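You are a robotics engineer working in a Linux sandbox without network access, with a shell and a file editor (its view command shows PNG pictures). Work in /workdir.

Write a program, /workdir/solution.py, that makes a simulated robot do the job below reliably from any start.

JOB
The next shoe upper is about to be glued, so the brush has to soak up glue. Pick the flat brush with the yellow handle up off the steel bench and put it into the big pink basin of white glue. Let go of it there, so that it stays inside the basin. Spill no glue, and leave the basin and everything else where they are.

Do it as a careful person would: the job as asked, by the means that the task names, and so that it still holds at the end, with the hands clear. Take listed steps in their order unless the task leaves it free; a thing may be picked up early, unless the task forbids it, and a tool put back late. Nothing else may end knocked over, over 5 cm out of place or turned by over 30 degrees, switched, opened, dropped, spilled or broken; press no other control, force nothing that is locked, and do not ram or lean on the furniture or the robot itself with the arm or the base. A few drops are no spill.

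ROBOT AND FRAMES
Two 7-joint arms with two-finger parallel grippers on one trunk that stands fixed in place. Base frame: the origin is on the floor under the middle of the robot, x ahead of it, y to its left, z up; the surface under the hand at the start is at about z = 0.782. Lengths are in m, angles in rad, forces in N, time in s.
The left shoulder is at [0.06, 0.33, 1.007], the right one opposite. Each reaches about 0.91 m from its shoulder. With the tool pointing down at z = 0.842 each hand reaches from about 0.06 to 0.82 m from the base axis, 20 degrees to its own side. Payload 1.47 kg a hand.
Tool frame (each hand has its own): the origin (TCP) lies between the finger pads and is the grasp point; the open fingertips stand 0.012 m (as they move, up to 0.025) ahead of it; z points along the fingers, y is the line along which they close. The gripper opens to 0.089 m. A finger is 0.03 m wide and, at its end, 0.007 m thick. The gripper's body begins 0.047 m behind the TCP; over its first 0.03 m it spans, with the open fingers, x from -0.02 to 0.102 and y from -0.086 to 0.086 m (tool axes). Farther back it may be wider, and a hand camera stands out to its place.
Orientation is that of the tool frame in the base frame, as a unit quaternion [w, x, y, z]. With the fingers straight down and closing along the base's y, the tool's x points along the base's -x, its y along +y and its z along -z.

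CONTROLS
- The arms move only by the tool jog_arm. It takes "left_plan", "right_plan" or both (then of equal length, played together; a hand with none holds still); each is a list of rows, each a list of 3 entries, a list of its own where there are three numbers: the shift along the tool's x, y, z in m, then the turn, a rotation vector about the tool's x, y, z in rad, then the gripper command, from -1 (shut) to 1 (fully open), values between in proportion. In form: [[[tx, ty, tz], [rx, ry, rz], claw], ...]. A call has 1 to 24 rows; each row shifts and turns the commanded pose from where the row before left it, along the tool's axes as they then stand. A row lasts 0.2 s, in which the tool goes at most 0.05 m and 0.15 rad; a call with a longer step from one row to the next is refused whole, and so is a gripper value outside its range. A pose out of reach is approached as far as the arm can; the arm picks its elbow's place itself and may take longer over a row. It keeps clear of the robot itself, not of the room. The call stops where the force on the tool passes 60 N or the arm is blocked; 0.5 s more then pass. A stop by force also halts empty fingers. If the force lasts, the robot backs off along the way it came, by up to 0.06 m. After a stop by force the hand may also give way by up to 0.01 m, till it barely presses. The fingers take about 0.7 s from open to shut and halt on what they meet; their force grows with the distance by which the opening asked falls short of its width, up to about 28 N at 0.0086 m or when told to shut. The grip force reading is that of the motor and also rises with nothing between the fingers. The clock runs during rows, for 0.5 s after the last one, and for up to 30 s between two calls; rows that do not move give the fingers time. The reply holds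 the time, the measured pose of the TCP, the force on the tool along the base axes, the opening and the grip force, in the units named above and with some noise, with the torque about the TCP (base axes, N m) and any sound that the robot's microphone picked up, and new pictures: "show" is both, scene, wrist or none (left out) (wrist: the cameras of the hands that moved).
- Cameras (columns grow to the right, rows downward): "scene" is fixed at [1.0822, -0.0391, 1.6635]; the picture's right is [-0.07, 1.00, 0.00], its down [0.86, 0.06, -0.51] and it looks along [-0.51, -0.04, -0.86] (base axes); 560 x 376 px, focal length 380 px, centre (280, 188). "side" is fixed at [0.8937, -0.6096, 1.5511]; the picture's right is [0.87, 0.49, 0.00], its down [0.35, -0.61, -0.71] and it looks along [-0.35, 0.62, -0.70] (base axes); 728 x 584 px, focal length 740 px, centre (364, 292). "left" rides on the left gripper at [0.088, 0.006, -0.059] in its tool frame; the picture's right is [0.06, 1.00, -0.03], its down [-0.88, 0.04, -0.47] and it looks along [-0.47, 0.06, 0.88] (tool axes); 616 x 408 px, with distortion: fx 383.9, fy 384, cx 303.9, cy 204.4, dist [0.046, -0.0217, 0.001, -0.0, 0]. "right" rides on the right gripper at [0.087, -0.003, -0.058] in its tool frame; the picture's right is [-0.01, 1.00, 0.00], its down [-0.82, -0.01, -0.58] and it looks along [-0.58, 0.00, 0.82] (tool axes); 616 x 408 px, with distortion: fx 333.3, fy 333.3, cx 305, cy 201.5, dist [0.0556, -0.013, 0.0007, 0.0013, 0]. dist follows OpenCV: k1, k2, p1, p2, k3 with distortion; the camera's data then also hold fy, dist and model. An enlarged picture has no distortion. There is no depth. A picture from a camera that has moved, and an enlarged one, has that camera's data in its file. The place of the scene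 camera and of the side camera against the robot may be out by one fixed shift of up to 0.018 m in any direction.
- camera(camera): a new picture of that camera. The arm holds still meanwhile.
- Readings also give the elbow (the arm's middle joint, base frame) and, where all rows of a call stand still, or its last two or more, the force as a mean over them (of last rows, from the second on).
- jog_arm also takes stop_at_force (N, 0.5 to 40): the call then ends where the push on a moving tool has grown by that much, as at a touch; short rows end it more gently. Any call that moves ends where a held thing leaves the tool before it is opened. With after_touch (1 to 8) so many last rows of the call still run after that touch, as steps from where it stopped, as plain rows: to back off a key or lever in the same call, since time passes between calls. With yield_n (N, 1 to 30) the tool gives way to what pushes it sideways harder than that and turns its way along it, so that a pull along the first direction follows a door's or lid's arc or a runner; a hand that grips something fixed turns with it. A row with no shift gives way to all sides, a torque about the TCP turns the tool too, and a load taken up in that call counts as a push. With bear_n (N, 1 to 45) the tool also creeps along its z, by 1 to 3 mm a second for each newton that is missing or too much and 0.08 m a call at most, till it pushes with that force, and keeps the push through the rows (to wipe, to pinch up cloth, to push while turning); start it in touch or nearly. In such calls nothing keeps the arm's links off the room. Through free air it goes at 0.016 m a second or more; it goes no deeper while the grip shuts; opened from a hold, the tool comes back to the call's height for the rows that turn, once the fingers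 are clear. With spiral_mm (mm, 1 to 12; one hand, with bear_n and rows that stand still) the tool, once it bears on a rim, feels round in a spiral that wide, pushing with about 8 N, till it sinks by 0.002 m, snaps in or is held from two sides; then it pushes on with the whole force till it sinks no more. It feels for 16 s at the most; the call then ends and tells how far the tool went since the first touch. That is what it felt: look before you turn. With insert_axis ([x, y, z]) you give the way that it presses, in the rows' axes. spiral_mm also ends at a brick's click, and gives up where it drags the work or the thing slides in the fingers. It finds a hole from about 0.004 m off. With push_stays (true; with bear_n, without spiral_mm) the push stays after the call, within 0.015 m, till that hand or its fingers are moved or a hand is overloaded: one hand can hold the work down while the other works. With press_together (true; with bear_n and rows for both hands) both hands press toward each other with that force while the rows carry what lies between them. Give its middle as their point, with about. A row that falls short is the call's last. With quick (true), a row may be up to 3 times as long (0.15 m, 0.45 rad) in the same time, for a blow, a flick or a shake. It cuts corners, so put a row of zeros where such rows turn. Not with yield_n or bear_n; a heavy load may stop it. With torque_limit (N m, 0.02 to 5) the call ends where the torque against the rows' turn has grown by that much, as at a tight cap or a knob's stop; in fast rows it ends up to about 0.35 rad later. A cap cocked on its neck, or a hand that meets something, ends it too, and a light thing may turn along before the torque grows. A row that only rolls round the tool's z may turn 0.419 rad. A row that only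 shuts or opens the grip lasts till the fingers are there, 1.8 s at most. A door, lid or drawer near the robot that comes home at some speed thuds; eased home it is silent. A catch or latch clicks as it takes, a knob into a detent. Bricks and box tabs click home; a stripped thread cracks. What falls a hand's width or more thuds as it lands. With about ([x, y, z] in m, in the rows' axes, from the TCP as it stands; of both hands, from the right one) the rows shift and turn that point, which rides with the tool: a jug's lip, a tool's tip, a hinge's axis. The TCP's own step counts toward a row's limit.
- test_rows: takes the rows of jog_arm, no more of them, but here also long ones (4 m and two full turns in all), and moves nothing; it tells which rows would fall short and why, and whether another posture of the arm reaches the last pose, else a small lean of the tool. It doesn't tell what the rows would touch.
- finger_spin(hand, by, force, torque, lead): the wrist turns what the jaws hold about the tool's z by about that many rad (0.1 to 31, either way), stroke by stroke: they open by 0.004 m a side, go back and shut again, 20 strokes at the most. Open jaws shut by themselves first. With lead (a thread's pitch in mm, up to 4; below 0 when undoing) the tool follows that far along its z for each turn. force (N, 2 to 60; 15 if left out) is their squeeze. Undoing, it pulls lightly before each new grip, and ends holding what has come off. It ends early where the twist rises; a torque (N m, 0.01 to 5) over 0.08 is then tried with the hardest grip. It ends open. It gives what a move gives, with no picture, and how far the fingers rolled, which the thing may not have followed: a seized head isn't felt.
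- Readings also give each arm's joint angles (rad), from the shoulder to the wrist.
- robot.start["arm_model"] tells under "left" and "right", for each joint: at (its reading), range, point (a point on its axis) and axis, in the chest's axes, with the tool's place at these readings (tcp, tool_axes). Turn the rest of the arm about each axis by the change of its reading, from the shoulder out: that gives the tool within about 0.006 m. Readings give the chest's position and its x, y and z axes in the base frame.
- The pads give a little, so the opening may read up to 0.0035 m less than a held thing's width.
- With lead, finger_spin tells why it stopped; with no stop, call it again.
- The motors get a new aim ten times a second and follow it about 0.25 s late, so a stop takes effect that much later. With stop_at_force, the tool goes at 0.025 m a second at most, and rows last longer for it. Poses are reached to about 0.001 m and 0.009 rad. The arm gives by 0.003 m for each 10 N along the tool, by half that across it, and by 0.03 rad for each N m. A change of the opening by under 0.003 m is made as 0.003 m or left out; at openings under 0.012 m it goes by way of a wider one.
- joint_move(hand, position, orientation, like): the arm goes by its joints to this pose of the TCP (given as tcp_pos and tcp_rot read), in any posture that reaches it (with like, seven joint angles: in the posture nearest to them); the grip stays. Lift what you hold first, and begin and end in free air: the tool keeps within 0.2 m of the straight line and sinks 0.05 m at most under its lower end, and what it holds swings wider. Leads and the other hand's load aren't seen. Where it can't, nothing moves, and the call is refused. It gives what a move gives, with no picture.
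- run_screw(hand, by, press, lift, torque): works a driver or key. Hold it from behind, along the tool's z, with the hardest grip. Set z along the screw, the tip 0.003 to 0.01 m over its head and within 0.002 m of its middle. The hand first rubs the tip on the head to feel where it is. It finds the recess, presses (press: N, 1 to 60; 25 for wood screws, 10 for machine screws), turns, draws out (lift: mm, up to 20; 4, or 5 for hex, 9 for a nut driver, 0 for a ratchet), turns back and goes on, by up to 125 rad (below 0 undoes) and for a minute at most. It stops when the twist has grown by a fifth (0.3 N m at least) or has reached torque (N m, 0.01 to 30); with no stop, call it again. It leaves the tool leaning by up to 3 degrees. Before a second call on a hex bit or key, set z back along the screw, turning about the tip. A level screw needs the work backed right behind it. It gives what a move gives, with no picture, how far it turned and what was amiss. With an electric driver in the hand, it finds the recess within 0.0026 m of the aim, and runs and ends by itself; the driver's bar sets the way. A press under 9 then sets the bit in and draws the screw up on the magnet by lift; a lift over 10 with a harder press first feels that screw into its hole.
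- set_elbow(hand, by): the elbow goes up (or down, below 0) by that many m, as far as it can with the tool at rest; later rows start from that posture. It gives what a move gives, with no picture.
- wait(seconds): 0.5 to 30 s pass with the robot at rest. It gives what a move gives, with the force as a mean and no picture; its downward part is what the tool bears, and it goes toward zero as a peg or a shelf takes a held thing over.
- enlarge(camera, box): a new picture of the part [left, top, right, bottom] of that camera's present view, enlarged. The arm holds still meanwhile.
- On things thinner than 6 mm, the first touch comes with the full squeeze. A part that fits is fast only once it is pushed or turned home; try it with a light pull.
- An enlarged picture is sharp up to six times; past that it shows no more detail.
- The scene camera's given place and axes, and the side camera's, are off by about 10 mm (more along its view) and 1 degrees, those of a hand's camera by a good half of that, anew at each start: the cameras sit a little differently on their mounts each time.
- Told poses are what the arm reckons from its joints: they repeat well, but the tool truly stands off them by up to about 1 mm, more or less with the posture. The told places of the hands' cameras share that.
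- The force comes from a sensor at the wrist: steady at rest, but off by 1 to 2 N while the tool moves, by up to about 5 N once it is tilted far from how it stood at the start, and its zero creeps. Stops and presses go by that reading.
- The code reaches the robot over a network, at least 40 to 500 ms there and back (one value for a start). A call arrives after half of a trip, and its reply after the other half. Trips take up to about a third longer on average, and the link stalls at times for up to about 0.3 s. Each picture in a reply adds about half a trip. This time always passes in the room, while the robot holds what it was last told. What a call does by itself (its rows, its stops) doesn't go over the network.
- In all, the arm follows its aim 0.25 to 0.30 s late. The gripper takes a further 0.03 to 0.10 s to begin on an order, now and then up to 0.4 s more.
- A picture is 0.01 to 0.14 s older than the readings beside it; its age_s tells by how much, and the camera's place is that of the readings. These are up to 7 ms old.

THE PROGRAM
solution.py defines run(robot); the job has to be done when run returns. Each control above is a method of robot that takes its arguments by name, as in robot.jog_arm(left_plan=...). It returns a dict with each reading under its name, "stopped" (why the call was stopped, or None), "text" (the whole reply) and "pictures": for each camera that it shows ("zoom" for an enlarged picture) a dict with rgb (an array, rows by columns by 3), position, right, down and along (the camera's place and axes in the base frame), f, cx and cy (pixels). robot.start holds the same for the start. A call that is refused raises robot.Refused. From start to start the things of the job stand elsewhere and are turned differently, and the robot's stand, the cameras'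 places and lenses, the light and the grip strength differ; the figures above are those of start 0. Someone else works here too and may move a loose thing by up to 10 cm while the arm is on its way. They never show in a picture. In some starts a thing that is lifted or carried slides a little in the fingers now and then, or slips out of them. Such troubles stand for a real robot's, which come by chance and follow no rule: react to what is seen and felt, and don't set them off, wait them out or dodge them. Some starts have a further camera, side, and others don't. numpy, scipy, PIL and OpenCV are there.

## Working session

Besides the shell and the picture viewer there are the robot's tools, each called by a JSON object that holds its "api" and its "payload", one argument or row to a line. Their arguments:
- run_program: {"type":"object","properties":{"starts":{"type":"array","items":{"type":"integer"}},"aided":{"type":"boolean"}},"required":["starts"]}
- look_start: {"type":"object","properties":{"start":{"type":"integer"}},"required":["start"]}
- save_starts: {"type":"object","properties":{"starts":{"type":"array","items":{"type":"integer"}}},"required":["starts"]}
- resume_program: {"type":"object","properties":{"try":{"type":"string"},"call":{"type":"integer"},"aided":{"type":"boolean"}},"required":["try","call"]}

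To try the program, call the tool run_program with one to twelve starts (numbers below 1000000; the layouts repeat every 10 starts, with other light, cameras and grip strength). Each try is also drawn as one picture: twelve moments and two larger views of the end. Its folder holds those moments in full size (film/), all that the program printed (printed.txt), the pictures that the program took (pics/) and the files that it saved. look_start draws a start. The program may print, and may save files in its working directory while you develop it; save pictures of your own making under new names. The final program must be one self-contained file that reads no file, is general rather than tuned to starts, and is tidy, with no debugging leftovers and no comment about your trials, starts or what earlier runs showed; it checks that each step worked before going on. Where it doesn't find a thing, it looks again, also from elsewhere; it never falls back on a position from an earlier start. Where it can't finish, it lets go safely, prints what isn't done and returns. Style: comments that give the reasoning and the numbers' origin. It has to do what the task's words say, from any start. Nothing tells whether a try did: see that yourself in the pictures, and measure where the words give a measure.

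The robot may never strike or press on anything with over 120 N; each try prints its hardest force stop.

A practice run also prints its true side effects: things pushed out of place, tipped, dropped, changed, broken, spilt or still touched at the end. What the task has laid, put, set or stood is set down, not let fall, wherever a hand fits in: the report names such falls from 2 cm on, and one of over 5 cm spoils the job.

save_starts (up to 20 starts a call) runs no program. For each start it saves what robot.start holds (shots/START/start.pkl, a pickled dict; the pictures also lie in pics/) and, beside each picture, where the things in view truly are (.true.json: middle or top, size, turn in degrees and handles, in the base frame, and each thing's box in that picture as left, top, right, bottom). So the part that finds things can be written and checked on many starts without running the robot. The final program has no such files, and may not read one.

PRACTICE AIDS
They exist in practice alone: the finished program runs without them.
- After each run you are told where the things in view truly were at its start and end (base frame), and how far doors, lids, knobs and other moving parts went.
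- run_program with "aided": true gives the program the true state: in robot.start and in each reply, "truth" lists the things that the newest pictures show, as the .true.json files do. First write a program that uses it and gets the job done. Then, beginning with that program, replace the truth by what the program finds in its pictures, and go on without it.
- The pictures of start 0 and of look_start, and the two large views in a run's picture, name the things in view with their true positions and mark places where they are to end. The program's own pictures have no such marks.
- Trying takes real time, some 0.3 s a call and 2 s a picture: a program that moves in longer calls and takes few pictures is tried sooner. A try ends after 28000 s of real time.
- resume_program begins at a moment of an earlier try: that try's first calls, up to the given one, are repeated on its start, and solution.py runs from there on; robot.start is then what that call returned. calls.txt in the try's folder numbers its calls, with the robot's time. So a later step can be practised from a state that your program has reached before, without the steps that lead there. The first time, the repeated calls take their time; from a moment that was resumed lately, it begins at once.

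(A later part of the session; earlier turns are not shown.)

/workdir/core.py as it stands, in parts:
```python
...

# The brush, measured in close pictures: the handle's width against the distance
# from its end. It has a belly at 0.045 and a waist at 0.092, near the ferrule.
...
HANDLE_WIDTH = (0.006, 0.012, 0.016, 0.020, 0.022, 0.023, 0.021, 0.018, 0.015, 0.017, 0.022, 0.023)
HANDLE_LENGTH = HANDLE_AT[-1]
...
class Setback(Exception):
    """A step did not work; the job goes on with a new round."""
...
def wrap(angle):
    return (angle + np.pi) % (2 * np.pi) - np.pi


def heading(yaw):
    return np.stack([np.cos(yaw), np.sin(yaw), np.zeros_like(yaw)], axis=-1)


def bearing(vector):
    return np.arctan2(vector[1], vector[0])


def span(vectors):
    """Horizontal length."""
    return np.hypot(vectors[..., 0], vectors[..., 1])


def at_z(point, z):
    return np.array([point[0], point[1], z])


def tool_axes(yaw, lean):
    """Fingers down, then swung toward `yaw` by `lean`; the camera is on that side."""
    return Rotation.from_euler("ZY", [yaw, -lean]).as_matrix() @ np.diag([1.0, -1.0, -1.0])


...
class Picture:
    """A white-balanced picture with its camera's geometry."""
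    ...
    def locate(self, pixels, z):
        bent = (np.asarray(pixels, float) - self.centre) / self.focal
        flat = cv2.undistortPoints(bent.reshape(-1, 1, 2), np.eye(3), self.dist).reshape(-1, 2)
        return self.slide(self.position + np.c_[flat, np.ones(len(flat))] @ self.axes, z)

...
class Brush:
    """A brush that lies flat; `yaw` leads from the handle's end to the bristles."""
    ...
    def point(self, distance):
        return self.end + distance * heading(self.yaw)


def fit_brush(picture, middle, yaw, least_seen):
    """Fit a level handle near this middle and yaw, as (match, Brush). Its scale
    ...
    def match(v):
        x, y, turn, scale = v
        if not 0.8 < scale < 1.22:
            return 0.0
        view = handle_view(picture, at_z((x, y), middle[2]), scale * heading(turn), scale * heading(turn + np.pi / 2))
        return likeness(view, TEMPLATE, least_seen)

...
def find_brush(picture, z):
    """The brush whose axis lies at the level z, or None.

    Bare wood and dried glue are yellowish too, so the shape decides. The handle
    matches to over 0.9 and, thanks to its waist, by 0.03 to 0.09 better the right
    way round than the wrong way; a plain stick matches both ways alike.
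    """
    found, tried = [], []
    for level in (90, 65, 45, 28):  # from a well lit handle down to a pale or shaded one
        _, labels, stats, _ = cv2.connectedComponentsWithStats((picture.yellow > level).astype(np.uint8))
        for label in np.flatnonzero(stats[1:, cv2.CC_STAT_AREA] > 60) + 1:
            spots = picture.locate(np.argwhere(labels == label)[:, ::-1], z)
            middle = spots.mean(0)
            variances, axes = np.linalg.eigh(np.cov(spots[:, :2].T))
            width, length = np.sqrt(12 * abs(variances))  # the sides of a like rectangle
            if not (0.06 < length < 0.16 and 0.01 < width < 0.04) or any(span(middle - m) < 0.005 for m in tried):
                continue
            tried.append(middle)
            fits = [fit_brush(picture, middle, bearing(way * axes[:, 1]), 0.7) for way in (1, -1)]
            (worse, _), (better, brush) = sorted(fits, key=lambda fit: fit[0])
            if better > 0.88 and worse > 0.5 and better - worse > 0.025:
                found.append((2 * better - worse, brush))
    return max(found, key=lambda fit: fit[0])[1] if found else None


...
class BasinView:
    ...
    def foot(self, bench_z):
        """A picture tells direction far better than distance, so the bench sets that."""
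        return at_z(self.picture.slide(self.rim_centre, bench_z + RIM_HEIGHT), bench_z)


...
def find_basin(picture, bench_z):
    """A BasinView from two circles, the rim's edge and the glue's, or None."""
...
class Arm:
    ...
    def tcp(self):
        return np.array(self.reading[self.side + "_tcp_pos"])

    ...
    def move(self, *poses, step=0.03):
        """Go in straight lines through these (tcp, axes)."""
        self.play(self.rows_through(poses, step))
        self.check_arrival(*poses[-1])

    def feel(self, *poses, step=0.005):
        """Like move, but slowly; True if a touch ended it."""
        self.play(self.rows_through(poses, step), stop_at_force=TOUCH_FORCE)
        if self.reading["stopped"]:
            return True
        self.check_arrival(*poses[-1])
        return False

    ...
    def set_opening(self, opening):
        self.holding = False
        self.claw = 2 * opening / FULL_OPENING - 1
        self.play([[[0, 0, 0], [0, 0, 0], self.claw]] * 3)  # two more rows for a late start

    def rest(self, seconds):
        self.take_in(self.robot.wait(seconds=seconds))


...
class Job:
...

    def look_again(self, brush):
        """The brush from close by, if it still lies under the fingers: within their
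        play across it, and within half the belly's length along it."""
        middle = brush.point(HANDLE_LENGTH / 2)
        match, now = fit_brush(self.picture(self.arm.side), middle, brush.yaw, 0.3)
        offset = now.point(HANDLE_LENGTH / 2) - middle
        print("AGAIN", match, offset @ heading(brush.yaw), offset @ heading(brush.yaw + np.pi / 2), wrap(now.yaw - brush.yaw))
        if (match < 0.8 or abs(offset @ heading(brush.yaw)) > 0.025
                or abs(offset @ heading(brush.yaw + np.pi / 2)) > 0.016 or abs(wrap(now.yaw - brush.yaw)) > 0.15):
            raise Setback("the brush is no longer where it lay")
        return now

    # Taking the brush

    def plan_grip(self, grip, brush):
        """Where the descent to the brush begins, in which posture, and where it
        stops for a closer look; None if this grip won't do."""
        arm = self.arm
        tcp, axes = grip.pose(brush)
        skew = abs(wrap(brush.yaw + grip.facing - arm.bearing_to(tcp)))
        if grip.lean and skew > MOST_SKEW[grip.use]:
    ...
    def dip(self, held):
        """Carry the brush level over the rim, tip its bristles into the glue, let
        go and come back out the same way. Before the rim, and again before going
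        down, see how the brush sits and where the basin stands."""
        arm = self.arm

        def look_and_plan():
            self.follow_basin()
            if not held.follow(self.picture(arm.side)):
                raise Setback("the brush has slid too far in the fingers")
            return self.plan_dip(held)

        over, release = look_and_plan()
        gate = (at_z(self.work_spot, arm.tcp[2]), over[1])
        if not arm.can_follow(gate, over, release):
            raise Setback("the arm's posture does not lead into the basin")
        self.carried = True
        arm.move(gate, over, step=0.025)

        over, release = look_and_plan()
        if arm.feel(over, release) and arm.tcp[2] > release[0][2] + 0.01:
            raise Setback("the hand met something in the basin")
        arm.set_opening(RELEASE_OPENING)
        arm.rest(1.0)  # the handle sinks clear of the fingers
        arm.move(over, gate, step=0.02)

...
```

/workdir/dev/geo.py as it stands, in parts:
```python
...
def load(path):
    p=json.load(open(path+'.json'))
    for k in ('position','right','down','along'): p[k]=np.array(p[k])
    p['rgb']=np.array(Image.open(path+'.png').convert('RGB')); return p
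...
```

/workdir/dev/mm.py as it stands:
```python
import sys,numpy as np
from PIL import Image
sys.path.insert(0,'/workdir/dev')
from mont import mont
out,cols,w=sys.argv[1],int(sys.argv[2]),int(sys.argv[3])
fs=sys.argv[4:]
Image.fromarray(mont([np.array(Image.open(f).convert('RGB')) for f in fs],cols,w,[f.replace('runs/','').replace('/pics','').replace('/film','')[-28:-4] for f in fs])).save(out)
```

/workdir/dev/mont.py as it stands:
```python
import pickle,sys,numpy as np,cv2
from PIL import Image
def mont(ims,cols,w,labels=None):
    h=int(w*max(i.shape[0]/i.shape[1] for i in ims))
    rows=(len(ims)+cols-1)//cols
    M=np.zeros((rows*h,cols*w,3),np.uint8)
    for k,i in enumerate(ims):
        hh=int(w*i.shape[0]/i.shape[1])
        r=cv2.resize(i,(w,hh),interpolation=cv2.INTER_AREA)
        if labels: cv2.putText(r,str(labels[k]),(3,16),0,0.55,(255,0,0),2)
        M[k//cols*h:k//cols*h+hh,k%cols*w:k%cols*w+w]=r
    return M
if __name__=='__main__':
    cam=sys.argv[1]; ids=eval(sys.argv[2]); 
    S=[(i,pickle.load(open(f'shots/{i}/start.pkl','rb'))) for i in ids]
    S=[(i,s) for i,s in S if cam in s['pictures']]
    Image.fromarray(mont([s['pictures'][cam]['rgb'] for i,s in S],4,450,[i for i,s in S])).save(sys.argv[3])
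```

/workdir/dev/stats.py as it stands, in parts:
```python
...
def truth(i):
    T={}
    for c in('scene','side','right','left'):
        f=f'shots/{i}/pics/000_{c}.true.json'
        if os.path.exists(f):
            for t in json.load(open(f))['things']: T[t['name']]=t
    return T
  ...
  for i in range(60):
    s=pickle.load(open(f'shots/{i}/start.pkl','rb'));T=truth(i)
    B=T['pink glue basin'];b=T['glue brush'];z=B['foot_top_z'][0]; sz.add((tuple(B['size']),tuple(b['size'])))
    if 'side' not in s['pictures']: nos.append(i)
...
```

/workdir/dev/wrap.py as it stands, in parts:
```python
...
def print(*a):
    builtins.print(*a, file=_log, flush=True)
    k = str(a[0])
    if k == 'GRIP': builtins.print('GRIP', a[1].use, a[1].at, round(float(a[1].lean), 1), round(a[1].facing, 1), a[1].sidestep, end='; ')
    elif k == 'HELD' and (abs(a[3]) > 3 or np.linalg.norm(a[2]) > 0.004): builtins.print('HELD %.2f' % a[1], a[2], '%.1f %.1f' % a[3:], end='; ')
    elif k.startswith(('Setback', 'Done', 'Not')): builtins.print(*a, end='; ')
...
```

View /tmp/m.png

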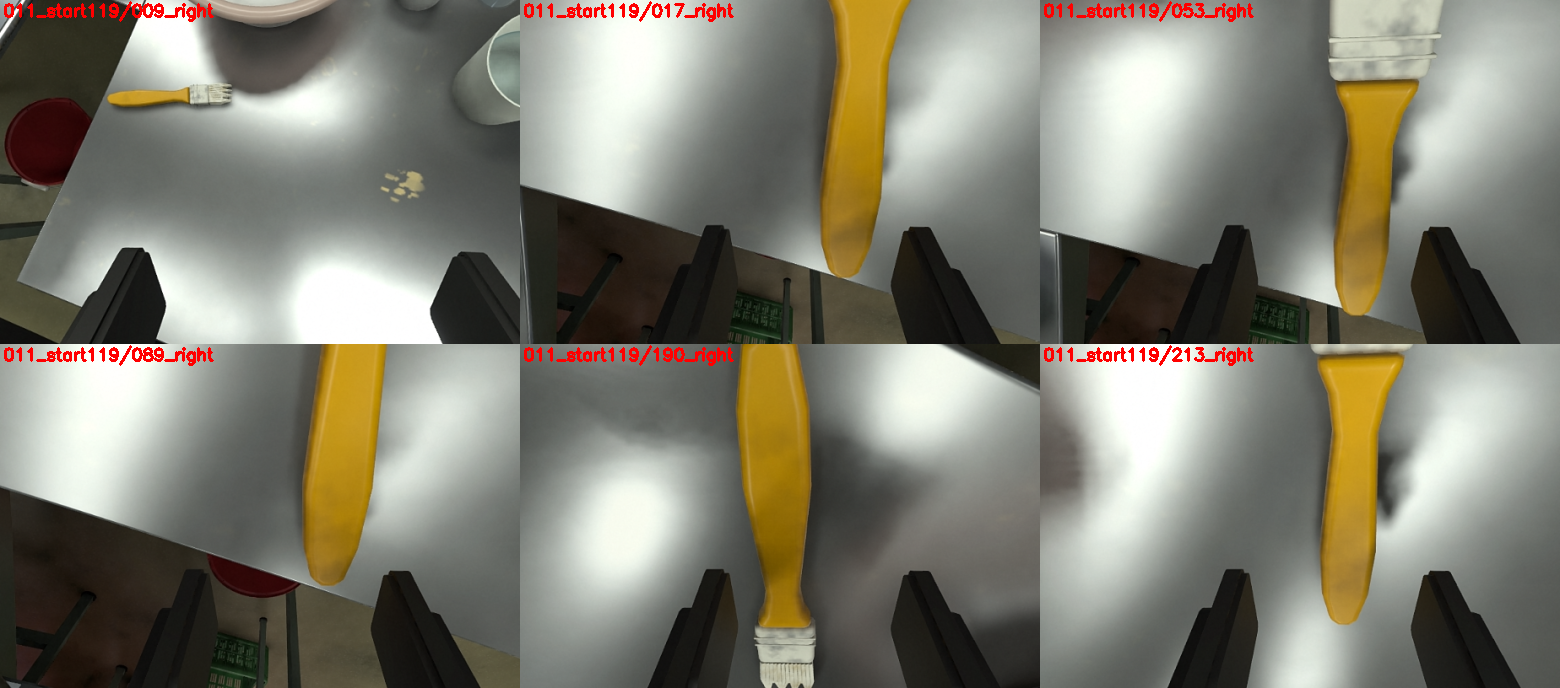

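```bash
cd /workdir && cat > dev/errs.py <<'E'
import sys,re,glob,os,numpy as np
np.set_printoptions(suppress=True,precision=1,linewidth=170)
num=lambda s:np.array([float(x) for x in re.findall(r'-?\d+\.?\d*(?:e-?\d+)?',s.replace('float64',''))])
S=[];C=[];B=[];SH=[];AG=[]
for d in sorted(sum([glob.glob(p) for p in sys.argv[1:]],[])):
    f=d+'/log.txt' if os.path.exists(d+'/log.txt') else d+'/printed.txt'
    T={}
    for l in open(f):
        if 'truth' in l: T.update({t[0]:t for t in eval(l.split('truth')[1])})
        if l.startswith('SHIFT'): SH.append((l.count('array'),1e3*abs(np.r_[num(l),0]).max(),d))
        if l.startswith('AGAIN'): AG.append(num(l)[0])
        if l.startswith(('GRIP','TOOK')) and T:
            v=num(l[l.index('Brush('):]); t=T['glue brus']; a=np.radians(t[2]); u=np.array([np.cos(a),np.sin(a)]); n=np.array([-u[1],u[0]])
            e=v[:2]+0.0885*np.array([np.cos(v[3]),np.sin(v[3])])-t[1][:2]
            (S if l[0]=='G' else C).append([1e3*e@u,1e3*e@n])
            if l[0]=='T':
                b=v[5:7]-T['pink glue'][1][:2]; B.append([1e3*b@(.95,.31),1e3*b@(-.31,.95),1e3*(v[7]-T['pink glue'][1][2]+.0575)])
for n,A in(('survey',S),('close',C),('basin',B)):
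    if A: print(n,len(A),np.percentile(A,[0,10,50,90,100],axis=0).T)
import collections; print(collections.Counter(s[0] for s in SH),sorted(SH,key=lambda s:-s[1])[:6]); print(np.sort([a for a in AG if a>0])[:10]*100)
E
python3 dev/errs.py 'runs/010*' 'runs/011*'
python3 - <<'E'
s=open('/workdir/core.py').read()
def rep(a,b):
    global s
    assert s.count(a)==1,(s.count(a),a)
    s=s.replace(a,b)
rep("0.8 < scale < 1.22","0.75 < scale < 1.35")
a=s.index('    def look_again'); b=s.index('    # Taking the brush')
s=s[:a]+'''    def look_again(self, brush):
        """The brush from close by, if it still lies under the fingers. The errors
        of two views from different sides add up, so they may differ by 0.04."""
        picture, middle = self.picture(self.arm.side), brush.point(HANDLE_LENGTH / 2)
        width = max(HANDLE_WIDTH) * heading(brush.yaw + np.pi / 2)
        match, now = max((fit_brush(picture, middle + side * width, brush.yaw, 0.3) for side in (-0.7, 0, 0.7)),
                         key=lambda fit: fit[0])
        print("AGAIN", match, now.point(HANDLE_LENGTH / 2) - middle, wrap(now.yaw - brush.yaw))
        if match < 0.8 or span(now.point(HANDLE_LENGTH / 2) - middle) > 0.04 or abs(wrap(now.yaw - brush.yaw)) > 0.15:
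            raise Setback("the brush is no longer where it lay")
        return now

'''+s[b:]
open('/workdir/core.py','w').write(s)
E
cat > dev/fp.py <<'E'
import sys,pickle,time; sys.path.insert(0,'.'); sys.path.insert(0,'dev')
from stats import truth
from core import *
from multiprocessing import Pool
def one(i):
    s=pickle.load(open(f'shots/{i}/start.pkl','rb')); T=truth(i); out=[]
    for c,p in s['pictures'].items():
        P=Picture(p); t=time.time(); b=find_brush(P,0.788); t=time.time()-t; tb=T['glue brush']
        r='-' if b is None else 'ok' if span(b.point(.0885)-tb['centre'])<.09 and abs(wrap(b.yaw-np.radians(tb['yaw'])))<.2 else 'FALSE%s'%b.point(.06).round(2)
        v=find_basin(P,.782); q='-' if v is None else 'ok' if span(v.foot(.782)-T['pink glue basin']['centre'])<.09 else 'FALSE'
        out.append((c,r,q,t,i))
    return out
import collections
R=sum(Pool(4).map(one,range(60)),[])
print(collections.Counter((r[0],r[1]) for r in R)); print(collections.Counter((r[0],r[2]) for r in R)); print(max(r[3] for r in R))
E
OMP_NUM_THREADS=1 python3 dev/fp.py
```

```text
survey 67 [[-9.2 -8.9 -0.1 10.5 11. ]
 [-9.4 -4.3 -0.4 12.2 12.6]]
close 49 [[-14.3  -6.6  -1.2   4.2   8. ]
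 [ -8.6  -5.3   0.5   6.1   8.8]]
basin 49 [[ -8.   -3.6   1.4   4.4   5.6]
 [-10.7 -10.2  -0.6   7.4  11.8]
 [ -1.1   0.1   0.7   1.5   2.3]]
Counter({2: 92, 1: 7}) [(2, np.float64(0.9), 'runs/011_start110'), (2, np.float64(0.8), 'runs/011_start111'), (2, np.float64(0.7), 'runs/011_start118'), (2, np.float64(0.6), 'runs/011_start112'), (2, np.float64(0.6), 'runs/011_start115'), (2, np.float64(0.5), 'runs/010_start102')]
[84.3 91.5 93.3 93.7 94.2 94.2 94.3 94.3 94.4 94.4]
Counter({('scene', 'ok'): 60, ('side', 'ok'): 60, ('right', 'ok'): 59, ('left', 'ok'): 57, ('left', '-'): 3, ('right', 'FALSE[ 0.54 -0.65  0.79]'): 1})
Counter({('scene', 'ok'): 60, ('side', 'ok'): 59, ('left', '-'): 49, ('right', '-'): 46, ('right', 'ok'): 14, ('left', 'ok'): 11, ('side', '-'): 1})
2.0546727180480957
```

```bash
cd /workdir && cat > dev/fp2.py <<'E'
import sys,pickle,time,glob; sys.path.insert(0,'.'); sys.path.insert(0,'dev')
from stats import truth
from core import *
from multiprocessing import Pool
def cands(picture,z):
    tried=[]
    for level in (90, 65, 45, 28):
        _, labels, stats, _ = cv2.connectedComponentsWithStats((picture.yellow > level).astype(np.uint8))
        for label in np.flatnonzero(stats[1:, cv2.CC_STAT_AREA] > 60) + 1:
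            spots = picture.locate(np.argwhere(labels == label)[:, ::-1], z)
            middle = spots.mean(0)
            variances, axes = np.linalg.eigh(np.cov(spots[:, :2].T))
            width, length = np.sqrt(12 * abs(variances))
            if not (0.06 < length < 0.16 and 0.01 < width < 0.04) or any(span(middle - m) < 0.005 for m in tried): continue
            tried.append(middle)
            fits = [fit_brush(picture, middle, bearing(way * axes[:, 1]), 0.7) for way in (1, -1)]
            (worse, _), (better, brush) = sorted(fits, key=lambda fit: fit[0])
            m=labels==label
            yield better,worse,brush,np.median(picture.yellow[m]/np.exp(picture.tone[...,1][m])),length,width,level
def one(i):
    s=pickle.load(open(f'shots/{i}/start.pkl','rb')); tb=truth(i)['glue brush']; out=[]
    for c,p in s['pictures'].items():
        for be,wo,b,sat,l,w,lev in cands(Picture(p),.788):
            out.append((span(b.point(.0885)-tb['centre'])<.12,i,c,be,be-wo,sat,l,w,lev,*b.point(.06)[:2]))
    return out
np.set_printoptions(suppress=True,precision=3,linewidth=170)
R=sum(Pool(4).map(one,range(60)),[])
for t in(1,0):
  for cams in (('scene','side'),('right','left')):
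    A=[r[3:] for r in R if r[0]==t and r[2] in cams]; print(t,cams,len(A)); print(np.percentile(A,[0,2,10,50,90,98,100],axis=0)[:,:6].T)
for r in sorted([r for r in R if not r[0] and r[3]>.85],key=lambda r:-r[4])[:12]: print(r[1:3],np.array(r[3:]))
E
OMP_NUM_THREADS=1 python3 dev/fp2.py
```

```text
1 ('scene', 'side') 128
[[ 0.917  0.93   0.965  0.985  0.991  0.995  0.996]
 [ 0.035  0.038  0.048  0.065  0.082  0.089  0.096]
 [ 0.427  0.453  0.517  0.743  0.895  0.967  0.983]
 [ 0.085  0.098  0.104  0.109  0.113  0.118  0.12 ]
 [ 0.01   0.011  0.014  0.017  0.019  0.022  0.024]
 [28.    65.    65.    90.    90.    90.    90.   ]]
1 ('right', 'left') 117
[[ 0.95   0.958  0.968  0.986  0.993  0.994  0.995]
 [ 0.041  0.049  0.053  0.069  0.082  0.092  0.096]
 [ 0.528  0.574  0.682  0.82   0.982  1.031  1.055]
 [ 0.083  0.101  0.106  0.109  0.113  0.114  0.116]
 [ 0.012  0.014  0.016  0.018  0.02   0.022  0.023]
 [90.    90.    90.    90.    90.    90.    90.   ]]
0 ('scene', 'side') 95
[[ 0.     0.     0.182  0.677  0.859  0.932  0.943]
 [ 0.     0.     0.     0.023  0.079  0.1    0.14 ]
 [ 0.158  0.166  0.209  0.432  0.735  0.85   0.951]
 [ 0.06   0.061  0.063  0.09   0.143  0.153  0.157]
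 [ 0.01   0.01   0.012  0.026  0.038  0.04   0.04 ]
 [28.    28.    28.    28.    65.    90.    90.   ]]
0 ('right', 'left') 49
[[ 0.     0.     0.551  0.913  0.962  0.972  0.972]
 [ 0.     0.     0.     0.005  0.063  0.09   0.153]
 [ 0.155  0.157  0.183  0.446  0.567  0.628  0.918]
 [ 0.06   0.06   0.066  0.092  0.137  0.159  0.16 ]
 [ 0.01   0.01   0.011  0.015  0.029  0.033  0.039]
 [28.    28.    28.    45.    65.    66.    90.   ]]
(31, 'right') [ 0.965  0.153  0.429  0.074  0.013 65.     0.536 -0.65 ]
(19, 'side') [ 0.853  0.1    0.452  0.06   0.023 45.     0.863 -1.296]
(11, 'side') [ 0.862  0.077  0.471  0.078  0.019 28.     0.769 -0.857]
(6, 'scene') [ 0.891  0.063  0.409  0.076  0.016 28.     0.833 -0.816]
(39, 'right') [ 0.91   0.055  0.433  0.06   0.013 65.     0.591 -0.6  ]
(4, 'side') [ 0.921  0.037  0.798  0.1    0.021 65.     1.81   0.463]
(20, 'right') [ 0.913  0.037  0.433  0.067  0.016 45.     0.597 -0.629]
(20, 'side') [ 0.907  0.034  0.551  0.082  0.022 45.     0.928 -0.784]
(35, 'right') [ 0.972  0.025  0.439  0.068  0.011 65.     0.549 -0.617]
(40, 'side') [ 0.895  0.02   0.884  0.106  0.02  90.     1.833  0.669]
(2, 'right') [ 0.913  0.012  0.515  0.072  0.015 65.     0.638 -0.65 ]
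(3, 'right') [ 0.943  0.012  0.403  0.07   0.013 45.     0.544 -0.651]
```

```bash
cd /workdir && cat > dev/fp3.py <<'E'
import re
src=open('dev/fp2.py').read(); exec(src[:src.index('def one')])
import geo
def one(f):
    p=geo.load(f[:-4])
    if p['position'][2]<1.15: return []
    return [(f[5:17],be,be-wo,sat,l,w,lev,*b.point(.06)[:2]) for be,wo,b,sat,l,w,lev in cands(Picture(p),.788)]
np.set_printoptions(suppress=True,precision=3,linewidth=170)
R=sum(Pool(4).map(one,[f for f in glob.glob('runs/01*/pics/*right.png') if '000_' not in f]),[])
A=np.array([r[1:] for r in R]); on=(A[:,6]<.76)&(A[:,7]>-.46)&(A[:,7]<.2)&(A[:,0]>.85)
print(on.sum()); print(np.percentile(A[on],[0,2,10,50,90,100],axis=0).T[:6])
print(A[~on&(A[:,0]>.85)])
E
OMP_NUM_THREADS=1 python3 dev/fp3.py
```

```text
78
[[ 0.854  0.942  0.988  0.994  0.996  0.998]
 [ 0.018  0.057  0.079  0.086  0.094  0.109]
 [ 0.666  0.675  0.752  0.844  0.929  0.999]
 [ 0.065  0.09   0.106  0.11   0.116  0.117]
 [ 0.014  0.015  0.016  0.017  0.019  0.019]
 [90.    90.    90.    90.    90.    90.   ]]
[[ 0.905  0.081  0.251  0.127  0.02  45.     0.876 -0.071]
 [ 0.917  0.065  0.278  0.124  0.018 45.     0.806 -0.142]
 [ 0.915  0.067  0.241  0.127  0.021 28.     0.777 -0.115]
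 [ 0.918  0.07   0.233  0.126  0.021 28.     0.825 -0.127]
 [ 0.916  0.069  0.226  0.126  0.022 28.     0.78  -0.112]
 [ 0.903  0.066  0.182  0.124  0.021 28.     0.785 -0.031]
 [ 0.919  0.071  0.223  0.123  0.02  28.     0.836 -0.05 ]
 [ 0.92   0.065  0.243  0.126  0.02  28.     0.794 -0.023]
 [ 0.912  0.064  0.275  0.128  0.019 45.     0.878 -0.015]
 [ 0.919  0.069  0.275  0.118  0.018 45.     0.811 -0.133]
 [ 0.917  0.064  0.236  0.128  0.021 28.     0.803 -0.096]
 [ 0.913  0.068  0.252  0.123  0.02  28.     0.811 -0.072]
 [ 0.862  0.098  0.184  0.132  0.022 28.     0.853 -0.003]
 [ 0.914  0.064  0.247  0.125  0.021 28.     0.829 -0.125]
 [ 0.917  0.067  0.24   0.127  0.021 28.     0.847 -0.171]
 [ 0.913  0.064  0.236  0.126  0.021 28.     0.807 -0.098]
 [ 0.913  0.068  0.242  0.122  0.021 28.     0.826 -0.062]
 [ 0.915  0.073  0.208  0.119  0.02  28.     0.857 -0.086]
 [ 0.917  0.067  0.228  0.12   0.019 28.     0.878 -0.003]
 [ 0.924  0.063  0.277  0.127  0.019 45.     0.848 -0.002]
 [ 0.913  0.069  0.261  0.125  0.019 45.     0.801 -0.056]]
```

```bash
cd /workdir && python3 - <<'E'
s=open('/workdir/core.py').read()
def rep(a,b):
    global s
    assert s.count(a)==1,(s.count(a),a)
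    s=s.replace(a,b)
rep('''    Bare wood and dried glue are yellowish too, so the shape decides. The handle
    matches to over 0.9 and, thanks to its waist, by 0.03 to 0.09 better the right
    way round than the wrong way; a plain stick matches both ways alike.
    """
    found, tried = [], []
''','''    Bare wood and dried glue are yellowish too, but paler: their saturation is
    about 0.45, the paint's 0.8. The shape has to fit as well. The handle matches
    to over 0.9 and, thanks to its waist, by 0.04 to 0.1 better the right way
    round than the wrong way; a plain stick matches both ways alike.
    """
    saturation = picture.yellow / np.exp(picture.tone[..., 1])
    found, tried = [], []
''')
rep('''            spots = picture.locate(np.argwhere(labels == label)[:, ::-1], z)
''','''            patch = labels == label
            if np.median(saturation[patch]) < 0.55:
                continue
            spots = picture.locate(np.argwhere(patch)[:, ::-1], z)
''')
rep("0.06 < length < 0.16","0.07 < length < 0.16")
rep("from a well lit handle down to a pale or shaded one","from a well lit handle down to a shaded one")
rep('''        if arm.feel(over, release) and arm.tcp[2] > release[0][2] + 0.01:
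''','''        # A touch within the last 0.025 leaves the bristles in the glue, and the hand fits no deeper.
        if arm.feel(over, release) and arm.tcp[2] > release[0][2] + 0.025:
''')
open('/workdir/core.py','w').write(s)
E
cat > dev/drop.py <<'E'

_dip = Job.dip
def _drop(self, held):
    Job.dip = _dip
    arm = self.arm
    d = 0.135 + 0.15 * (self.robot.start['right_tcp_pos'][0] * 997 % 1)
    builtins.print('DROP at %.3f' % d, end='; ')
    level = tool_axes(self.aim, held.lean)
    self.carried = True
    arm.move((at_z(self.work_spot, arm.tcp[2]), level), (at_z(self.basin - d * heading(self.aim), arm.tcp[2]), level), step=0.025)
    arm.set_opening(0.05); arm.rest(2)
    builtins.print([(t['centre'], t['yaw'], t['tilt'], round(float(span(np.array(t['centre']) - self.basin)), 3)) for t in self.robot.camera(camera='side')['truth'] if t['name'] == 'glue brush'])
    raise Setback('dropped on purpose')
Job.dip = _drop
E
cat core.py dev/wrap.py dev/drop.py > solution.py
```

```text
(no output)
```

{"api": "run_program", "payload": {
  "starts": [121,131,141,151,161,171,181,191,119,128,127,124],
  "aided": true
}}

```text
start 121: the program ran to its end; ended at 57 s after 35 calls; force stops 0; side effects: glue brush was dropped, not set down; glue brush was let fall 9 cm into its place; picture: runs/012_start121/film.png
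truly, at the start (base frame, m): glue brush middle [0.541, -0.003, 0.78], turned 23.0 degrees; pink glue basin middle [0.887, -0.073, 0.831], turned -91.0 degrees; open upper on the side table middle [0.539, 0.329, 0.795]
truly, at the end (base frame, m): glue brush middle [0.896, -0.073, 0.824], turned 16.0 degrees; pink glue basin middle [0.887, -0.073, 0.831], turned -91.0 degrees; open upper on the side table middle [0.539, 0.329, 0.795]; upper on the side table middle [0.53, 0.727, 0.819]; upper on the side table middle [0.664, 0.599, 0.818]
GRIP dip 0.038 0.9 0.0 0.0; DROP at 0.187; [([0.896, -0.073, 0.824], 16.0, 0, 0.01)]
Setback: dropped on purpose; Done: the brush lies in the basin's glue.;

start 131: the program ran to its end; ended at 55 s after 35 calls; force stops 0; side effects: glue brush was dropped, not set down; glue brush was let fall 9 cm into its place; picture: runs/012_start131/film.png
truly, at the start (base frame, m): glue brush middle [0.541, -0.003, 0.78], turned 23.0 degrees; pink glue basin middle [0.887, -0.073, 0.831], turned -91.0 degrees
truly, at the end (base frame, m): glue brush middle [0.898, -0.076, 0.824], turned 29.0 degrees; pink glue basin middle [0.887, -0.073, 0.831], turned -91.0 degrees; open upper on the side table middle [0.539, 0.329, 0.795]
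GRIP dip 0.038 0.9 0.0 0.0; DROP at 0.137; [([0.898, -0.076, 0.824], 29.0, 0, 0.01)]
Setback: dropped on purpose; Done: the brush lies in the basin's glue.;

start 141: the program ran to its end; ended at 177 s after 114 calls; force stops 0; side effects: none; picture: runs/012_start141/film.png
truly, at the start (base frame, m): glue brush middle [0.541, -0.003, 0.78], turned 23.0 degrees; pink glue basin middle [0.887, -0.073, 0.831], turned -91.0 degrees; open upper on the side table middle [0.539, 0.329, 0.795]
truly, at the end (base frame, m): glue brush middle [0.899, -0.087, 0.824], turned 26.0 degrees; pink glue basin middle [0.887, -0.073, 0.831], turned -91.0 degrees; open upper on the side table middle [0.539, 0.329, 0.795]; upper on the side table middle [0.664, 0.599, 0.818]; upper on the side table middle [0.53, 0.727, 0.819]
GRIP dip 0.038 0.9 0.0 0.0; Setback: the brush slipped out of the fingers; GRIP dip 0.038 0.9 0.0 0.0; DROP at 0.255; [([0.707, -0.124, 0.844], 23.0, 49, 0.188)]
Setback: dropped on purpose; GRIP shift 0.015 0.0 3.1 0.0; GRIP dip 0.038 0.9 0.0 0.0; Done: the brush lies in the basin's glue.;

start 151: the program ran to its end; ended at 62 s after 35 calls; force stops 0; side effects: glue brush was dropped, not set down; glue brush was let fall 9 cm into its place; picture: runs/012_start151/film.png
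truly, at the start (base frame, m): glue brush middle [0.541, -0.003, 0.78], turned 23.0 degrees; pink glue basin middle [0.887, -0.073, 0.831], turned -91.0 degrees; open upper on the side table middle [0.539, 0.329, 0.795]
truly, at the end (base frame, m): glue brush middle [0.898, -0.083, 0.824], turned 23.0 degrees; pink glue basin middle [0.887, -0.073, 0.831], turned -91.0 degrees; open upper on the side table middle [0.539, 0.329, 0.795]; upper on the side table middle [0.53, 0.727, 0.819]; upper on the side table middle [0.664, 0.599, 0.818]
GRIP dip 0.038 0.9 0.0 0.0; DROP at 0.189; [([0.898, -0.083, 0.824], 23.0, 0, 0.01)]
Setback: dropped on purpose; Done: the brush lies in the basin's glue.;

start 161: the program ran to its end; ended at 65 s after 35 calls; force stops 0; side effects: glue brush was dropped, not set down; glue brush was let fall 8 cm into its place; picture: runs/012_start161/film.png
truly, at the start (base frame, m): glue brush middle [0.541, -0.003, 0.78], turned 23.0 degrees; pink glue basin middle [0.887, -0.073, 0.831], turned -91.0 degrees; open upper on the side table middle [0.539, 0.329, 0.795]
truly, at the end (base frame, m): glue brush middle [0.894, -0.068, 0.824], turned 34.0 degrees; pink glue basin middle [0.887, -0.073, 0.831], turned -91.0 degrees; open upper on the side table middle [0.539, 0.329, 0.795]; upper on the side table middle [0.664, 0.599, 0.818]; upper on the side table middle [0.53, 0.727, 0.819]
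GRIP dip 0.038 0.9 0.0 0.0; DROP at 0.182; [([0.894, -0.068, 0.824], 34.0, 0, 0.01)]
Setback: dropped on purpose; Done: the brush lies in the basin's glue.;

start 171: the program ran to its end; ended at 96 s after 70 calls; force stops 0; side effects: none; picture: runs/012_start171/film.png
truly, at the start (base frame, m): glue brush middle [0.541, -0.003, 0.78], turned 23.0 degrees; pink glue basin middle [0.887, -0.073, 0.831], turned -91.0 degrees; open upper on the side table middle [0.539, 0.329, 0.795]
truly, at the end (base frame, m): glue brush middle [0.895, -0.07, 0.824], turned 15.0 degrees; pink glue basin middle [0.887, -0.073, 0.831], turned -91.0 degrees; open upper on the side table middle [0.539, 0.329, 0.795]; upper on the side table middle [0.664, 0.599, 0.818]; upper on the side table middle [0.53, 0.727, 0.819]
GRIP dip 0.038 0.9 0.0 0.0; DROP at 0.269; [([0.67, -0.143, 0.78], 41.0, 180, 0.232)]
Setback: dropped on purpose; GRIP dip 0.038 0.9 0.0 0.0; Done: the brush lies in the basin's glue.;

start 181: the program ran to its end; ended at 110 s after 57 calls; force stops 0; side effects: glue brush was dropped, not set down; glue brush was let fall 10 cm into its place; picture: runs/012_start181/film.png
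truly, at the start (base frame, m): glue brush middle [0.541, -0.003, 0.78], turned 23.0 degrees; pink glue basin middle [0.887, -0.073, 0.831], turned -91.0 degrees
truly, at the end (base frame, m): glue brush middle [0.896, -0.087, 0.824], turned 12.0 degrees; pink glue basin middle [0.887, -0.073, 0.831], turned -91.0 degrees; open upper on the side table middle [0.539, 0.329, 0.795]
GRIP dip 0.038 0.9 0.0 0.0; Setback: the brush slipped out of the fingers; GRIP dip 0.038 0.9 0.0 0.0; DROP at 0.186; [([0.896, -0.087, 0.824], 12.0, 0, 0.017)]
Setback: dropped on purpose; Done: the brush lies in the basin's glue.;

start 191: the program ran to its end; ended at 57 s after 35 calls; force stops 0; side effects: glue brush was dropped, not set down; glue brush was let fall 10 cm into its place; picture: runs/012_start191/film.png
truly, at the start (base frame, m): glue brush middle [0.541, -0.003, 0.78], turned 23.0 degrees; pink glue basin middle [0.887, -0.073, 0.831], turned -91.0 degrees
truly, at the end (base frame, m): glue brush middle [0.898, -0.088, 0.824], turned 18.0 degrees; pink glue basin middle [0.887, -0.073, 0.831], turned -91.0 degrees; open upper on the side table middle [0.539, 0.329, 0.795]
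GRIP dip 0.038 0.9 0.0 0.0; DROP at 0.193; [([0.898, -0.088, 0.824], 18.0, 0, 0.018)]
Setback: dropped on purpose; Done: the brush lies in the basin's glue.;

start 119: the program ran to its end; ended at 141 s after 93 calls; force stops 0; side effects: none; picture: runs/012_start119/film.png
truly, at the start (base frame, m): glue brush middle [0.599, 0.044, 0.794], turned -64.0 degrees; pink glue basin middle [0.827, -0.012, 0.846], turned -89.0 degrees; open upper on the side table middle [0.461, 0.373, 0.809]
truly, at the end (base frame, m): glue brush middle [0.83, -0.008, 0.838], turned 23.0 degrees; pink glue basin middle [0.827, -0.012, 0.846], turned -89.0 degrees; open upper on the side table middle [0.461, 0.373, 0.809]; upper on the side table middle [0.574, 0.649, 0.832]
GRIP turn 0.045 0.0 0.0 0.0; GRIP dip 0.038 0.9 0.0 0.0; DROP at 0.271; [([0.574, -0.138, 0.794], 17.0, 0, 0.289)]
Setback: dropped on purpose; GRIP dip 0.038 0.9 0.0 0.0; Done: the brush lies in the basin's glue.;

start 128: the program ran to its end; ended at 139 s after 93 calls; force stops 0; side effects: none; picture: runs/012_start128/film.png
truly, at the start (base frame, m): glue brush middle [0.549, 0.021, 0.784], turned -80.0 degrees; pink glue basin middle [0.896, 0.004, 0.836], turned -84.0 degrees; open upper on the side table middle [0.498, 0.356, 0.799]
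truly, at the end (base frame, m): glue brush middle [0.893, 0.004, 0.828], turned 22.0 degrees; pink glue basin middle [0.896, 0.004, 0.836], turned -84.0 degrees; open upper on the side table middle [0.498, 0.356, 0.799]; upper on the side table middle [0.587, 0.641, 0.822]; upper on the side table middle [0.437, 0.75, 0.823]
GRIP turn 0.045 0.0 0.0 0.0; GRIP dip 0.038 0.9 0.0 0.0; DROP at 0.229; [([0.674, -0.082, 0.784], 10.0, 180, 0.243)]
Setback: dropped on purpose; GRIP dip 0.038 0.9 0.0 0.0; Done: the brush lies in the basin's glue.;

start 127: the program ran to its end; ended at 187 s after 112 calls; force stops 0; side effects: none; picture: runs/012_start127/film.png
truly, at the start (base frame, m): glue brush middle [0.633, -0.046, 0.79], turned 106.0 degrees; pink glue basin middle [0.87, 0.005, 0.841], turned -83.0 degrees
truly, at the end (base frame, m): glue brush middle [0.866, 0.004, 0.833], turned 22.0 degrees; pink glue basin middle [0.87, 0.005, 0.841], turned -83.0 degrees; open upper on the side table middle [0.471, 0.357, 0.804]
GRIP turn 0.045 0.0 0.0 0.0; Setback: the brush slipped out of the fingers; GRIP turn 0.045 0.0 0.0 0.0; GRIP dip 0.038 0.9 0.0 0.0; DROP at 0.232; [([0.622, -0.003, 0.79], 53.0, 0, 0.252)]
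Setback: dropped on purpose; GRIP dip 0.038 0.9 0.0 0.0; HELD 0.97 [ 0.0092  0.0009 -0.0034] 8.5 -0.7; Done: the brush lies in the basin's glue.;

start 124: the program ran to its end; ended at 167 s after 92 calls; force stops 0; side effects: none; picture: runs/012_start124/film.png
truly, at the start (base frame, m): glue brush middle [0.605, -0.329, 0.788], turned 28.0 degrees; pink glue basin middle [0.81, -0.106, 0.84], turned -92.0 degrees
truly, at the end (base frame, m): glue brush middle [0.8, -0.099, 0.832], turned 11.0 degrees; pink glue basin middle [0.81, -0.106, 0.84], turned -92.0 degrees; upper on the side table middle [0.596, 0.569, 0.826]; open upper on the side table middle [0.467, 0.3, 0.803]
GRIP turn 0.045 0.0 0.0 0.0; GRIP dip 0.038 0.9 0.0 0.0; DROP at 0.260; [([0.569, -0.16, 0.788], 23.0, 180, 0.245)]
Setback: dropped on purpose; GRIP dip 0.038 0.9 0.0 0.0; Done: the brush lies in the basin's glue.;
```

```bash
cd /workdir && L=runs/012_start141/log.txt; awk '/dropped on purpose/{f=1} f' $L | cut -c1-190 | head -42; P=runs/012_start141/pics; ls $P | grep png | tr '\n' ' '; grep -B6 -A22 "HELD" runs/012_start127/log.txt | cut -c1-170 | tail -32
```

```text
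Setback: dropped on purpose
  50 jog_arm 79.0 [0.6432, -0.1459, 0.9846] [-0.1, 0.0, -0.3] 0.05 [0.314, 0.127, -0.024, 2.292, -0.086, -0.152, 0.077] 
  51 jog_arm 80.6 [0.6433, -0.1458, 0.9847] [-0.3, 0.1, -0.5] 0.0889 [0.314, 0.127, -0.024, 2.292, -0.086, -0.154, 0.077] 
  54 joint_move 83.7 [0.7761, -0.0796, 1.1703] [-0.4, 0.1, 0.0] 0.0889 [0.342, 0.565, 0.002, 0.983, -0.037, 0.899, 0.056] 
AREA [np.float64(0.0), np.float64(0.0), np.float64(0.0), np.float64(0.0)]
  56 joint_move 86.6 [0.4754, -0.1689, 1.1155] [-0.2, 0.3, -0.1] 0.0889 [0.344, -0.599, 0.037, 2.456, -0.049, 0.588, 0.106] 
GRIP Grip(use='shift', at=0.015, lean=0.0, facing=3.141592653589793, sidestep=0.0) Brush(end=array([ 0.6564, -0.1415,  0.7808]), yaw=np.float64(0.31185995925561727)) [ 0.8866 -0.0687  0.7748
  58 joint_move 90.7 [0.6232, -0.1515, 0.985] [-0.1, -0.3, -0.4] 0.0889 [1.169, 1.037, -1.581, 1.379, 1.045, 1.677, 2.59] 
  59 jog_arm 92.1 [0.6233, -0.1518, 0.9849] [0.2, -0.1, -0.3] 0.0562 [1.169, 1.035, -1.58, 1.379, 1.044, 1.677, 2.588] 
SHIFT [array([0.    , 0.0001, 0.    ]), array([-0.0001, -0.0002,  0.    ])]
  62 jog_arm 98.4 [0.6573, -0.1411, 0.872] [-0.2, -0.2, -0.1] 0.0562 [1.091, 1.187, -1.421, 1.372, 1.162, 1.51, 2.59] 
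  63 jog_arm 100.9 [0.6703, -0.1368, 0.8297] [0.1, -0.2, -0.2] 0.0562 [1.047, 1.258, -1.374, 1.328, 1.218, 1.463, 2.599] 
AGAIN 0.9313873033967532 [ 0.0092 -0.0066  0.    ] -0.025025058903076047
  65 jog_arm 102.6 [0.6793, -0.142, 0.8294] [0.2, -0.2, -0.2] 0.0562 [1.007, 1.265, -1.363, 1.285, 1.216, 1.468, 2.627] 
  66 jog_arm 107.1 [0.6796, -0.1426, 0.797] [-0.1, -0.4, 0.1] 0.0562 [1.014, 1.297, -1.321, 1.316, 1.243, 1.4, 2.613] stopped in row 19 (right hand): the force on the tool changed by as mu
      truth [('glue brus', [0.706, -0.124, 0.844], 24.0, 49), ('pink glue', [0.887, -0.073, 0.831], -91.0, 0)]
  67 jog_arm 107.9 [0.6794, -0.1429, 0.8016] [0.1, -0.2, -0.4] 0.0562 [1.002, 1.292, -1.323, 1.297, 1.227, 1.421, 2.623] 
      truth [('glue brus', [0.706, -0.123, 0.844], 24.0, 49), ('pink glue', [0.887, -0.073, 0.831], -91.0, 0)]
TOOK Brush(end=array([ 0.6651, -0.1467,  0.7814]), yaw=np.float64(0.2868349003525412)) 0.7754229702289867 [ 0.8864 -0.0687  0.7754]
  68 jog_arm 109.7 [0.6794, -0.1426, 0.8015] [0.1, 0.0, -0.4] 0.023 [1.002, 1.292, -1.321, 1.295, 1.229, 1.421, 2.623] 
      truth [('glue brus', [0.708, -0.133, 0.845], 17.0, 49), ('pink glue', [0.887, -0.073, 0.831], -91.0, 0)]
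  69 jog_arm 111.8 [0.5999, -0.1587, 0.8136] [0.1, -0.4, -0.6] 0.023 [1.292, 1.192, -1.4, 1.724, 1.211, 1.36, 2.494] 
      truth [('glue brus', [0.629, -0.149, 0.858], 17.0, 49), ('pink glue', [0.887, -0.073, 0.831], -91.0, 0)]
  70 jog_arm 113.5 [0.6002, -0.1591, 0.8019] [0.0, -0.3, -0.3] 0.023 [1.286, 1.204, -1.379, 1.726, 1.223, 1.34, 2.491] 
      truth [('glue brus', [0.629, -0.149, 0.846], 17.0, 49), ('pink glue', [0.887, -0.073, 0.831], -91.0, 0)]
  71 jog_arm 115.0 [0.6001, -0.1591, 0.8018] [-0.1, -0.4, 0.0] 0.0554 [1.286, 1.204, -1.379, 1.728, 1.225, 1.34, 2.491] 
      truth [('glue brus', [0.665, -0.145, 0.78], 27.0, 0), ('pink glue', [0.887, -0.073, 0.831], -91.0, 0)]
  72 jog_arm 117.1 [0.5999, -0.1592, 0.9854] [0.3, -0.4, -0.2] 0.0554 [1.267, 0.991, -1.604, 1.504, 0.991, 1.637, 2.588] 
  73 jog_arm 118.8 [0.6, -0.1592, 0.9852] [0.1, -0.4, -0.1] 0.0889 [1.267, 0.993, -1.602, 1.504, 0.991, 1.637, 2.588] 
  76 joint_move 123.2 [0.7765, -0.0797, 1.1715] [-0.2, 0.0, -0.2] 0.0889 [0.363, 0.567, -0.035, 0.979, -0.007, 0.897, 0.04] 
AREA [np.float64(0.0), np.float64(0.0), np.float64(0.0), np.float64(0.0)]
  78 joint_move 126.1 [0.4741, -0.1694, 1.1158] [0.1, 0.1, -0.3] 0.0889 [0.339, -0.606, 0.038, 2.461, -0.037, 0.585, 0.093] 
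GRIP Grip(use='dip', at=0.038, lean=np.float64(0.8726646259971648), facing=0.0, sidestep=0.0) Brush(end=array([ 0.5835, -0.1798,  0.7814]), yaw=np.float64(0.45060957993214057)) [ 0.8862 -0.0
  80 joint_move 128.7 [0.6102, -0.1669, 0.9852] [-0.2, 0.3, -0.3] 0.0889 [0.171, 0.136, 0.124, 2.527, 0.017, -0.649, -0.026] 
  81 jog_arm 130.2 [0.6103, -0.167, 0.986] [0.0, 0.0, -0.3] 0.0554 [0.175, 0.136, 0.122, 2.527, 0.021, -0.654, -0.031] 
SHIFT [array([-0.    ,  0.0003,  0.    ]), array([-0.,  0.,  0.])]
  84 jog_arm 136.4 [0.6109, -0.1677, 0.866] [0.1, 0.0, -0.1] 0.0554 [0.056, 0.398, 0.133, 2.452, -0.265, -0.634, 0.03] 
  85 jog_arm 138.6 [0.6104, -0.1673, 0.8306] [-0.1, 0.0, -0.1] 0.0554 [0.026, 0.482, 0.141, 2.41, -0.328, -0.611, 0.03] 
AGAIN 0.9688374239483717 [0.0039 0.001  0.    ] 0.00143264857203107
  87 jog_arm 139.9 [0.6151, -0.1659, 0.831] [-0.2, 0.0, -0.2] 0.0554 [0.038, 0.49, 0.136, 2.396, -0.318, -0.613, 0.019] 
  88 jog_arm 144.4 [0.6136, -0.1662, 0.7994] [0.0, -0.2, 0.4] 0.0554 [0.056, 0.59, 0.12, 2.372, -0.295, -0.677, -0.01] stopped in row 19 (right hand): the force on the tool changed by as mu
  89 jog_arm 145.3 [0.6138, -0.1662, 0.8026] [-0.2, -0.2, -0.1] 0.0554 [0.052, 0.579, 0.122, 2.375, -0.298, -0.67, -0.007] 
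000_left.png 000_right.png 000_scene.png 000_side.png 003_scene.png 004_side.png 006_right.png 009_right.png 012_scene.png 013_side.png 017_right.png 022_right.png 024_right.png 029_scene.png 030_side.png 032_right.png 035_right.png 038_scene.png 039_side.png 043_right.png 048_right.png 050_right.png 058_side.png 061_scene.png 062_side.png 064_right.png 067_right.png 071_scene.png 072_side.png 076_right.png 088_scene.png 089_side.png 091_right.png 094_right.png 097_scene.png 098_side.png 102_right.png 106_right.png 109_right.png 112_scene.png 113_side.png 114_right.png 117_scene.png 118_side.png 119_right.png 127_scene.png 128_side.png 130_right.png 132_right.png   91 jog_arm 156.2 [0.5962, -0.1078, 0.8243] [0.2, -0.5, -0.5] 0.0232 [0.117, 0.524, 0.335, 2.398, 0.188, -0.649, -0.267] 
      truth [('glue brus', [0.646, -0.087, 0.802], 22.0, 1), ('pink glue', [0.87, 0.005, 0.841], -83.0, 0)]
  92 jog_arm 158.3 [0.5968, -0.1073, 0.9529] [0.2, -0.8, -0.2] 0.0232 [0.098, 0.124, 0.351, 2.421, 0.239, -0.279, -0.227] 
      truth [('glue brus', [0.647, -0.087, 0.93], 22.0, 1), ('pink glue', [0.87, 0.005, 0.841], -83.0, 0)]
      truth [('glue brus', [0.647, -0.086, 0.93], 22.0, 1), ('pink glue', [0.87, 0.005, 0.841], -83.0, 0)]
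SHIFT [array([0.0001, 0.0001, 0.    ]), array([ 0., -0.,  0.])]
HELD 0.9942167750922308 [-0.0031 -0.0002  0.0011] -2.904918748010672 -0.4265254930005566
DIP 0.008 0.022673393121187657 [ 0.8228 -0.0145  0.8815] 29.095081251989317
  97 jog_arm 163.7 [0.8224, -0.0139, 0.9529] [0.4, -0.7, -0.1] 0.0232 [0.503, 0.859, -0.152, 1.208, 0.274, 0.267, -0.173] 
      truth [('glue brus', [0.872, 0.006, 0.926], 22.0, 5), ('pink glue', [0.87, 0.005, 0.841], -83.0, 0)]
      truth [('glue brus', [0.872, 0.007, 0.923], 22.0, 6), ('pink glue', [0.87, 0.005, 0.841], -83.0, 0)]
      truth [('glue brus', [0.872, 0.007, 0.924], 22.0, 6), ('pink glue', [0.87, 0.005, 0.841], -83.0, 0)]
SHIFT [array([-0.0003,  0.0001,  0.    ]), array([ 0.0001, -0.0001,  0.    ])]
HELD 0.9659526001016757 [ 0.0092  0.0009 -0.0034] 8.535280498309598 -0.7213268485863392
DIP 0.008 0.01895338150331182 [ 0.8219 -0.0144  0.8822] 33.630361750298924
  101 jog_arm 169.8 [0.8217, -0.0148, 0.882] [0.4, -0.4, -0.1] 0.0232 [0.489, 1.047, -0.183, 0.937, 0.232, 0.581, -0.105] 
      truth [('glue brus', [0.865, 0.003, 0.842], 22.0, 19), ('pink glue', [0.87, 0.005, 0.841], -83.0, 0)]
  102 jog_arm 171.4 [0.8216, -0.0143, 0.8817] [0.4, -0.4, -0.3] 0.038 [0.49, 1.049, -0.183, 0.937, 0.232, 0.581, -0.105] 
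      truth [('glue brus', [0.866, 0.004, 0.833], 22.0, 0), ('pink glue', [0.87, 0.005, 0.841], -83.0, 0)]
  103 wait 173.2 [0.8216, -0.0143, 0.8817] [0.3, -0.5, 0.0] 0.038 [0.49, 1.049, -0.183, 0.937, 0.232, 0.581, -0.105] 
  104 jog_arm 177.4 [0.5972, -0.1081, 0.9535] [0.6, -0.4, -0.1] 0.038 [0.215, 0.105, 0.25, 2.384, 0.368, -0.175, -0.332] 
  105 jog_arm 178.6 [0.5976, -0.1095, 0.9944] [-0.2, -0.3, -0.3] 0.038 [0.342, 0.007, 0.065, 2.361, 0.11, -0.045, -0.098] 
  106 jog_arm 180.4 [0.5974, -0.1088, 0.9948] [0.0, -0.3, 0.0] 0.0887 [0.34, 0.009, 0.066, 2.361, 0.11, -0.047, -0.098] 
  109 joint_move 183.6 [0.7597, -0.0838, 1.1554] [0.1, -0.3, -0.2] 0.0887 [0.305, 0.363, 0.035, 1.445, 0.045, 0.466, -0.073] 
AREA [np.float64(39.44), np.float64(37.36), np.float64(34.24), np.float64(25.52)]
  111 joint_move 186.1 [0.5468, -0.1564, 1.1265] [0.4, -0.7, -0.3] 0.0887 [0.351, -0.346, -0.016, 2.236, 0.058, 0.552, -0.091] 
Done: the brush lies in the basin's glue.
```

```bash
cd /workdir && P=runs/012_start141/pics; python3 dev/mm.py /tmp/m.png 3 520 $(ls $P/*right.png | sed -n '12,17p')
```

```text
(no output)
```

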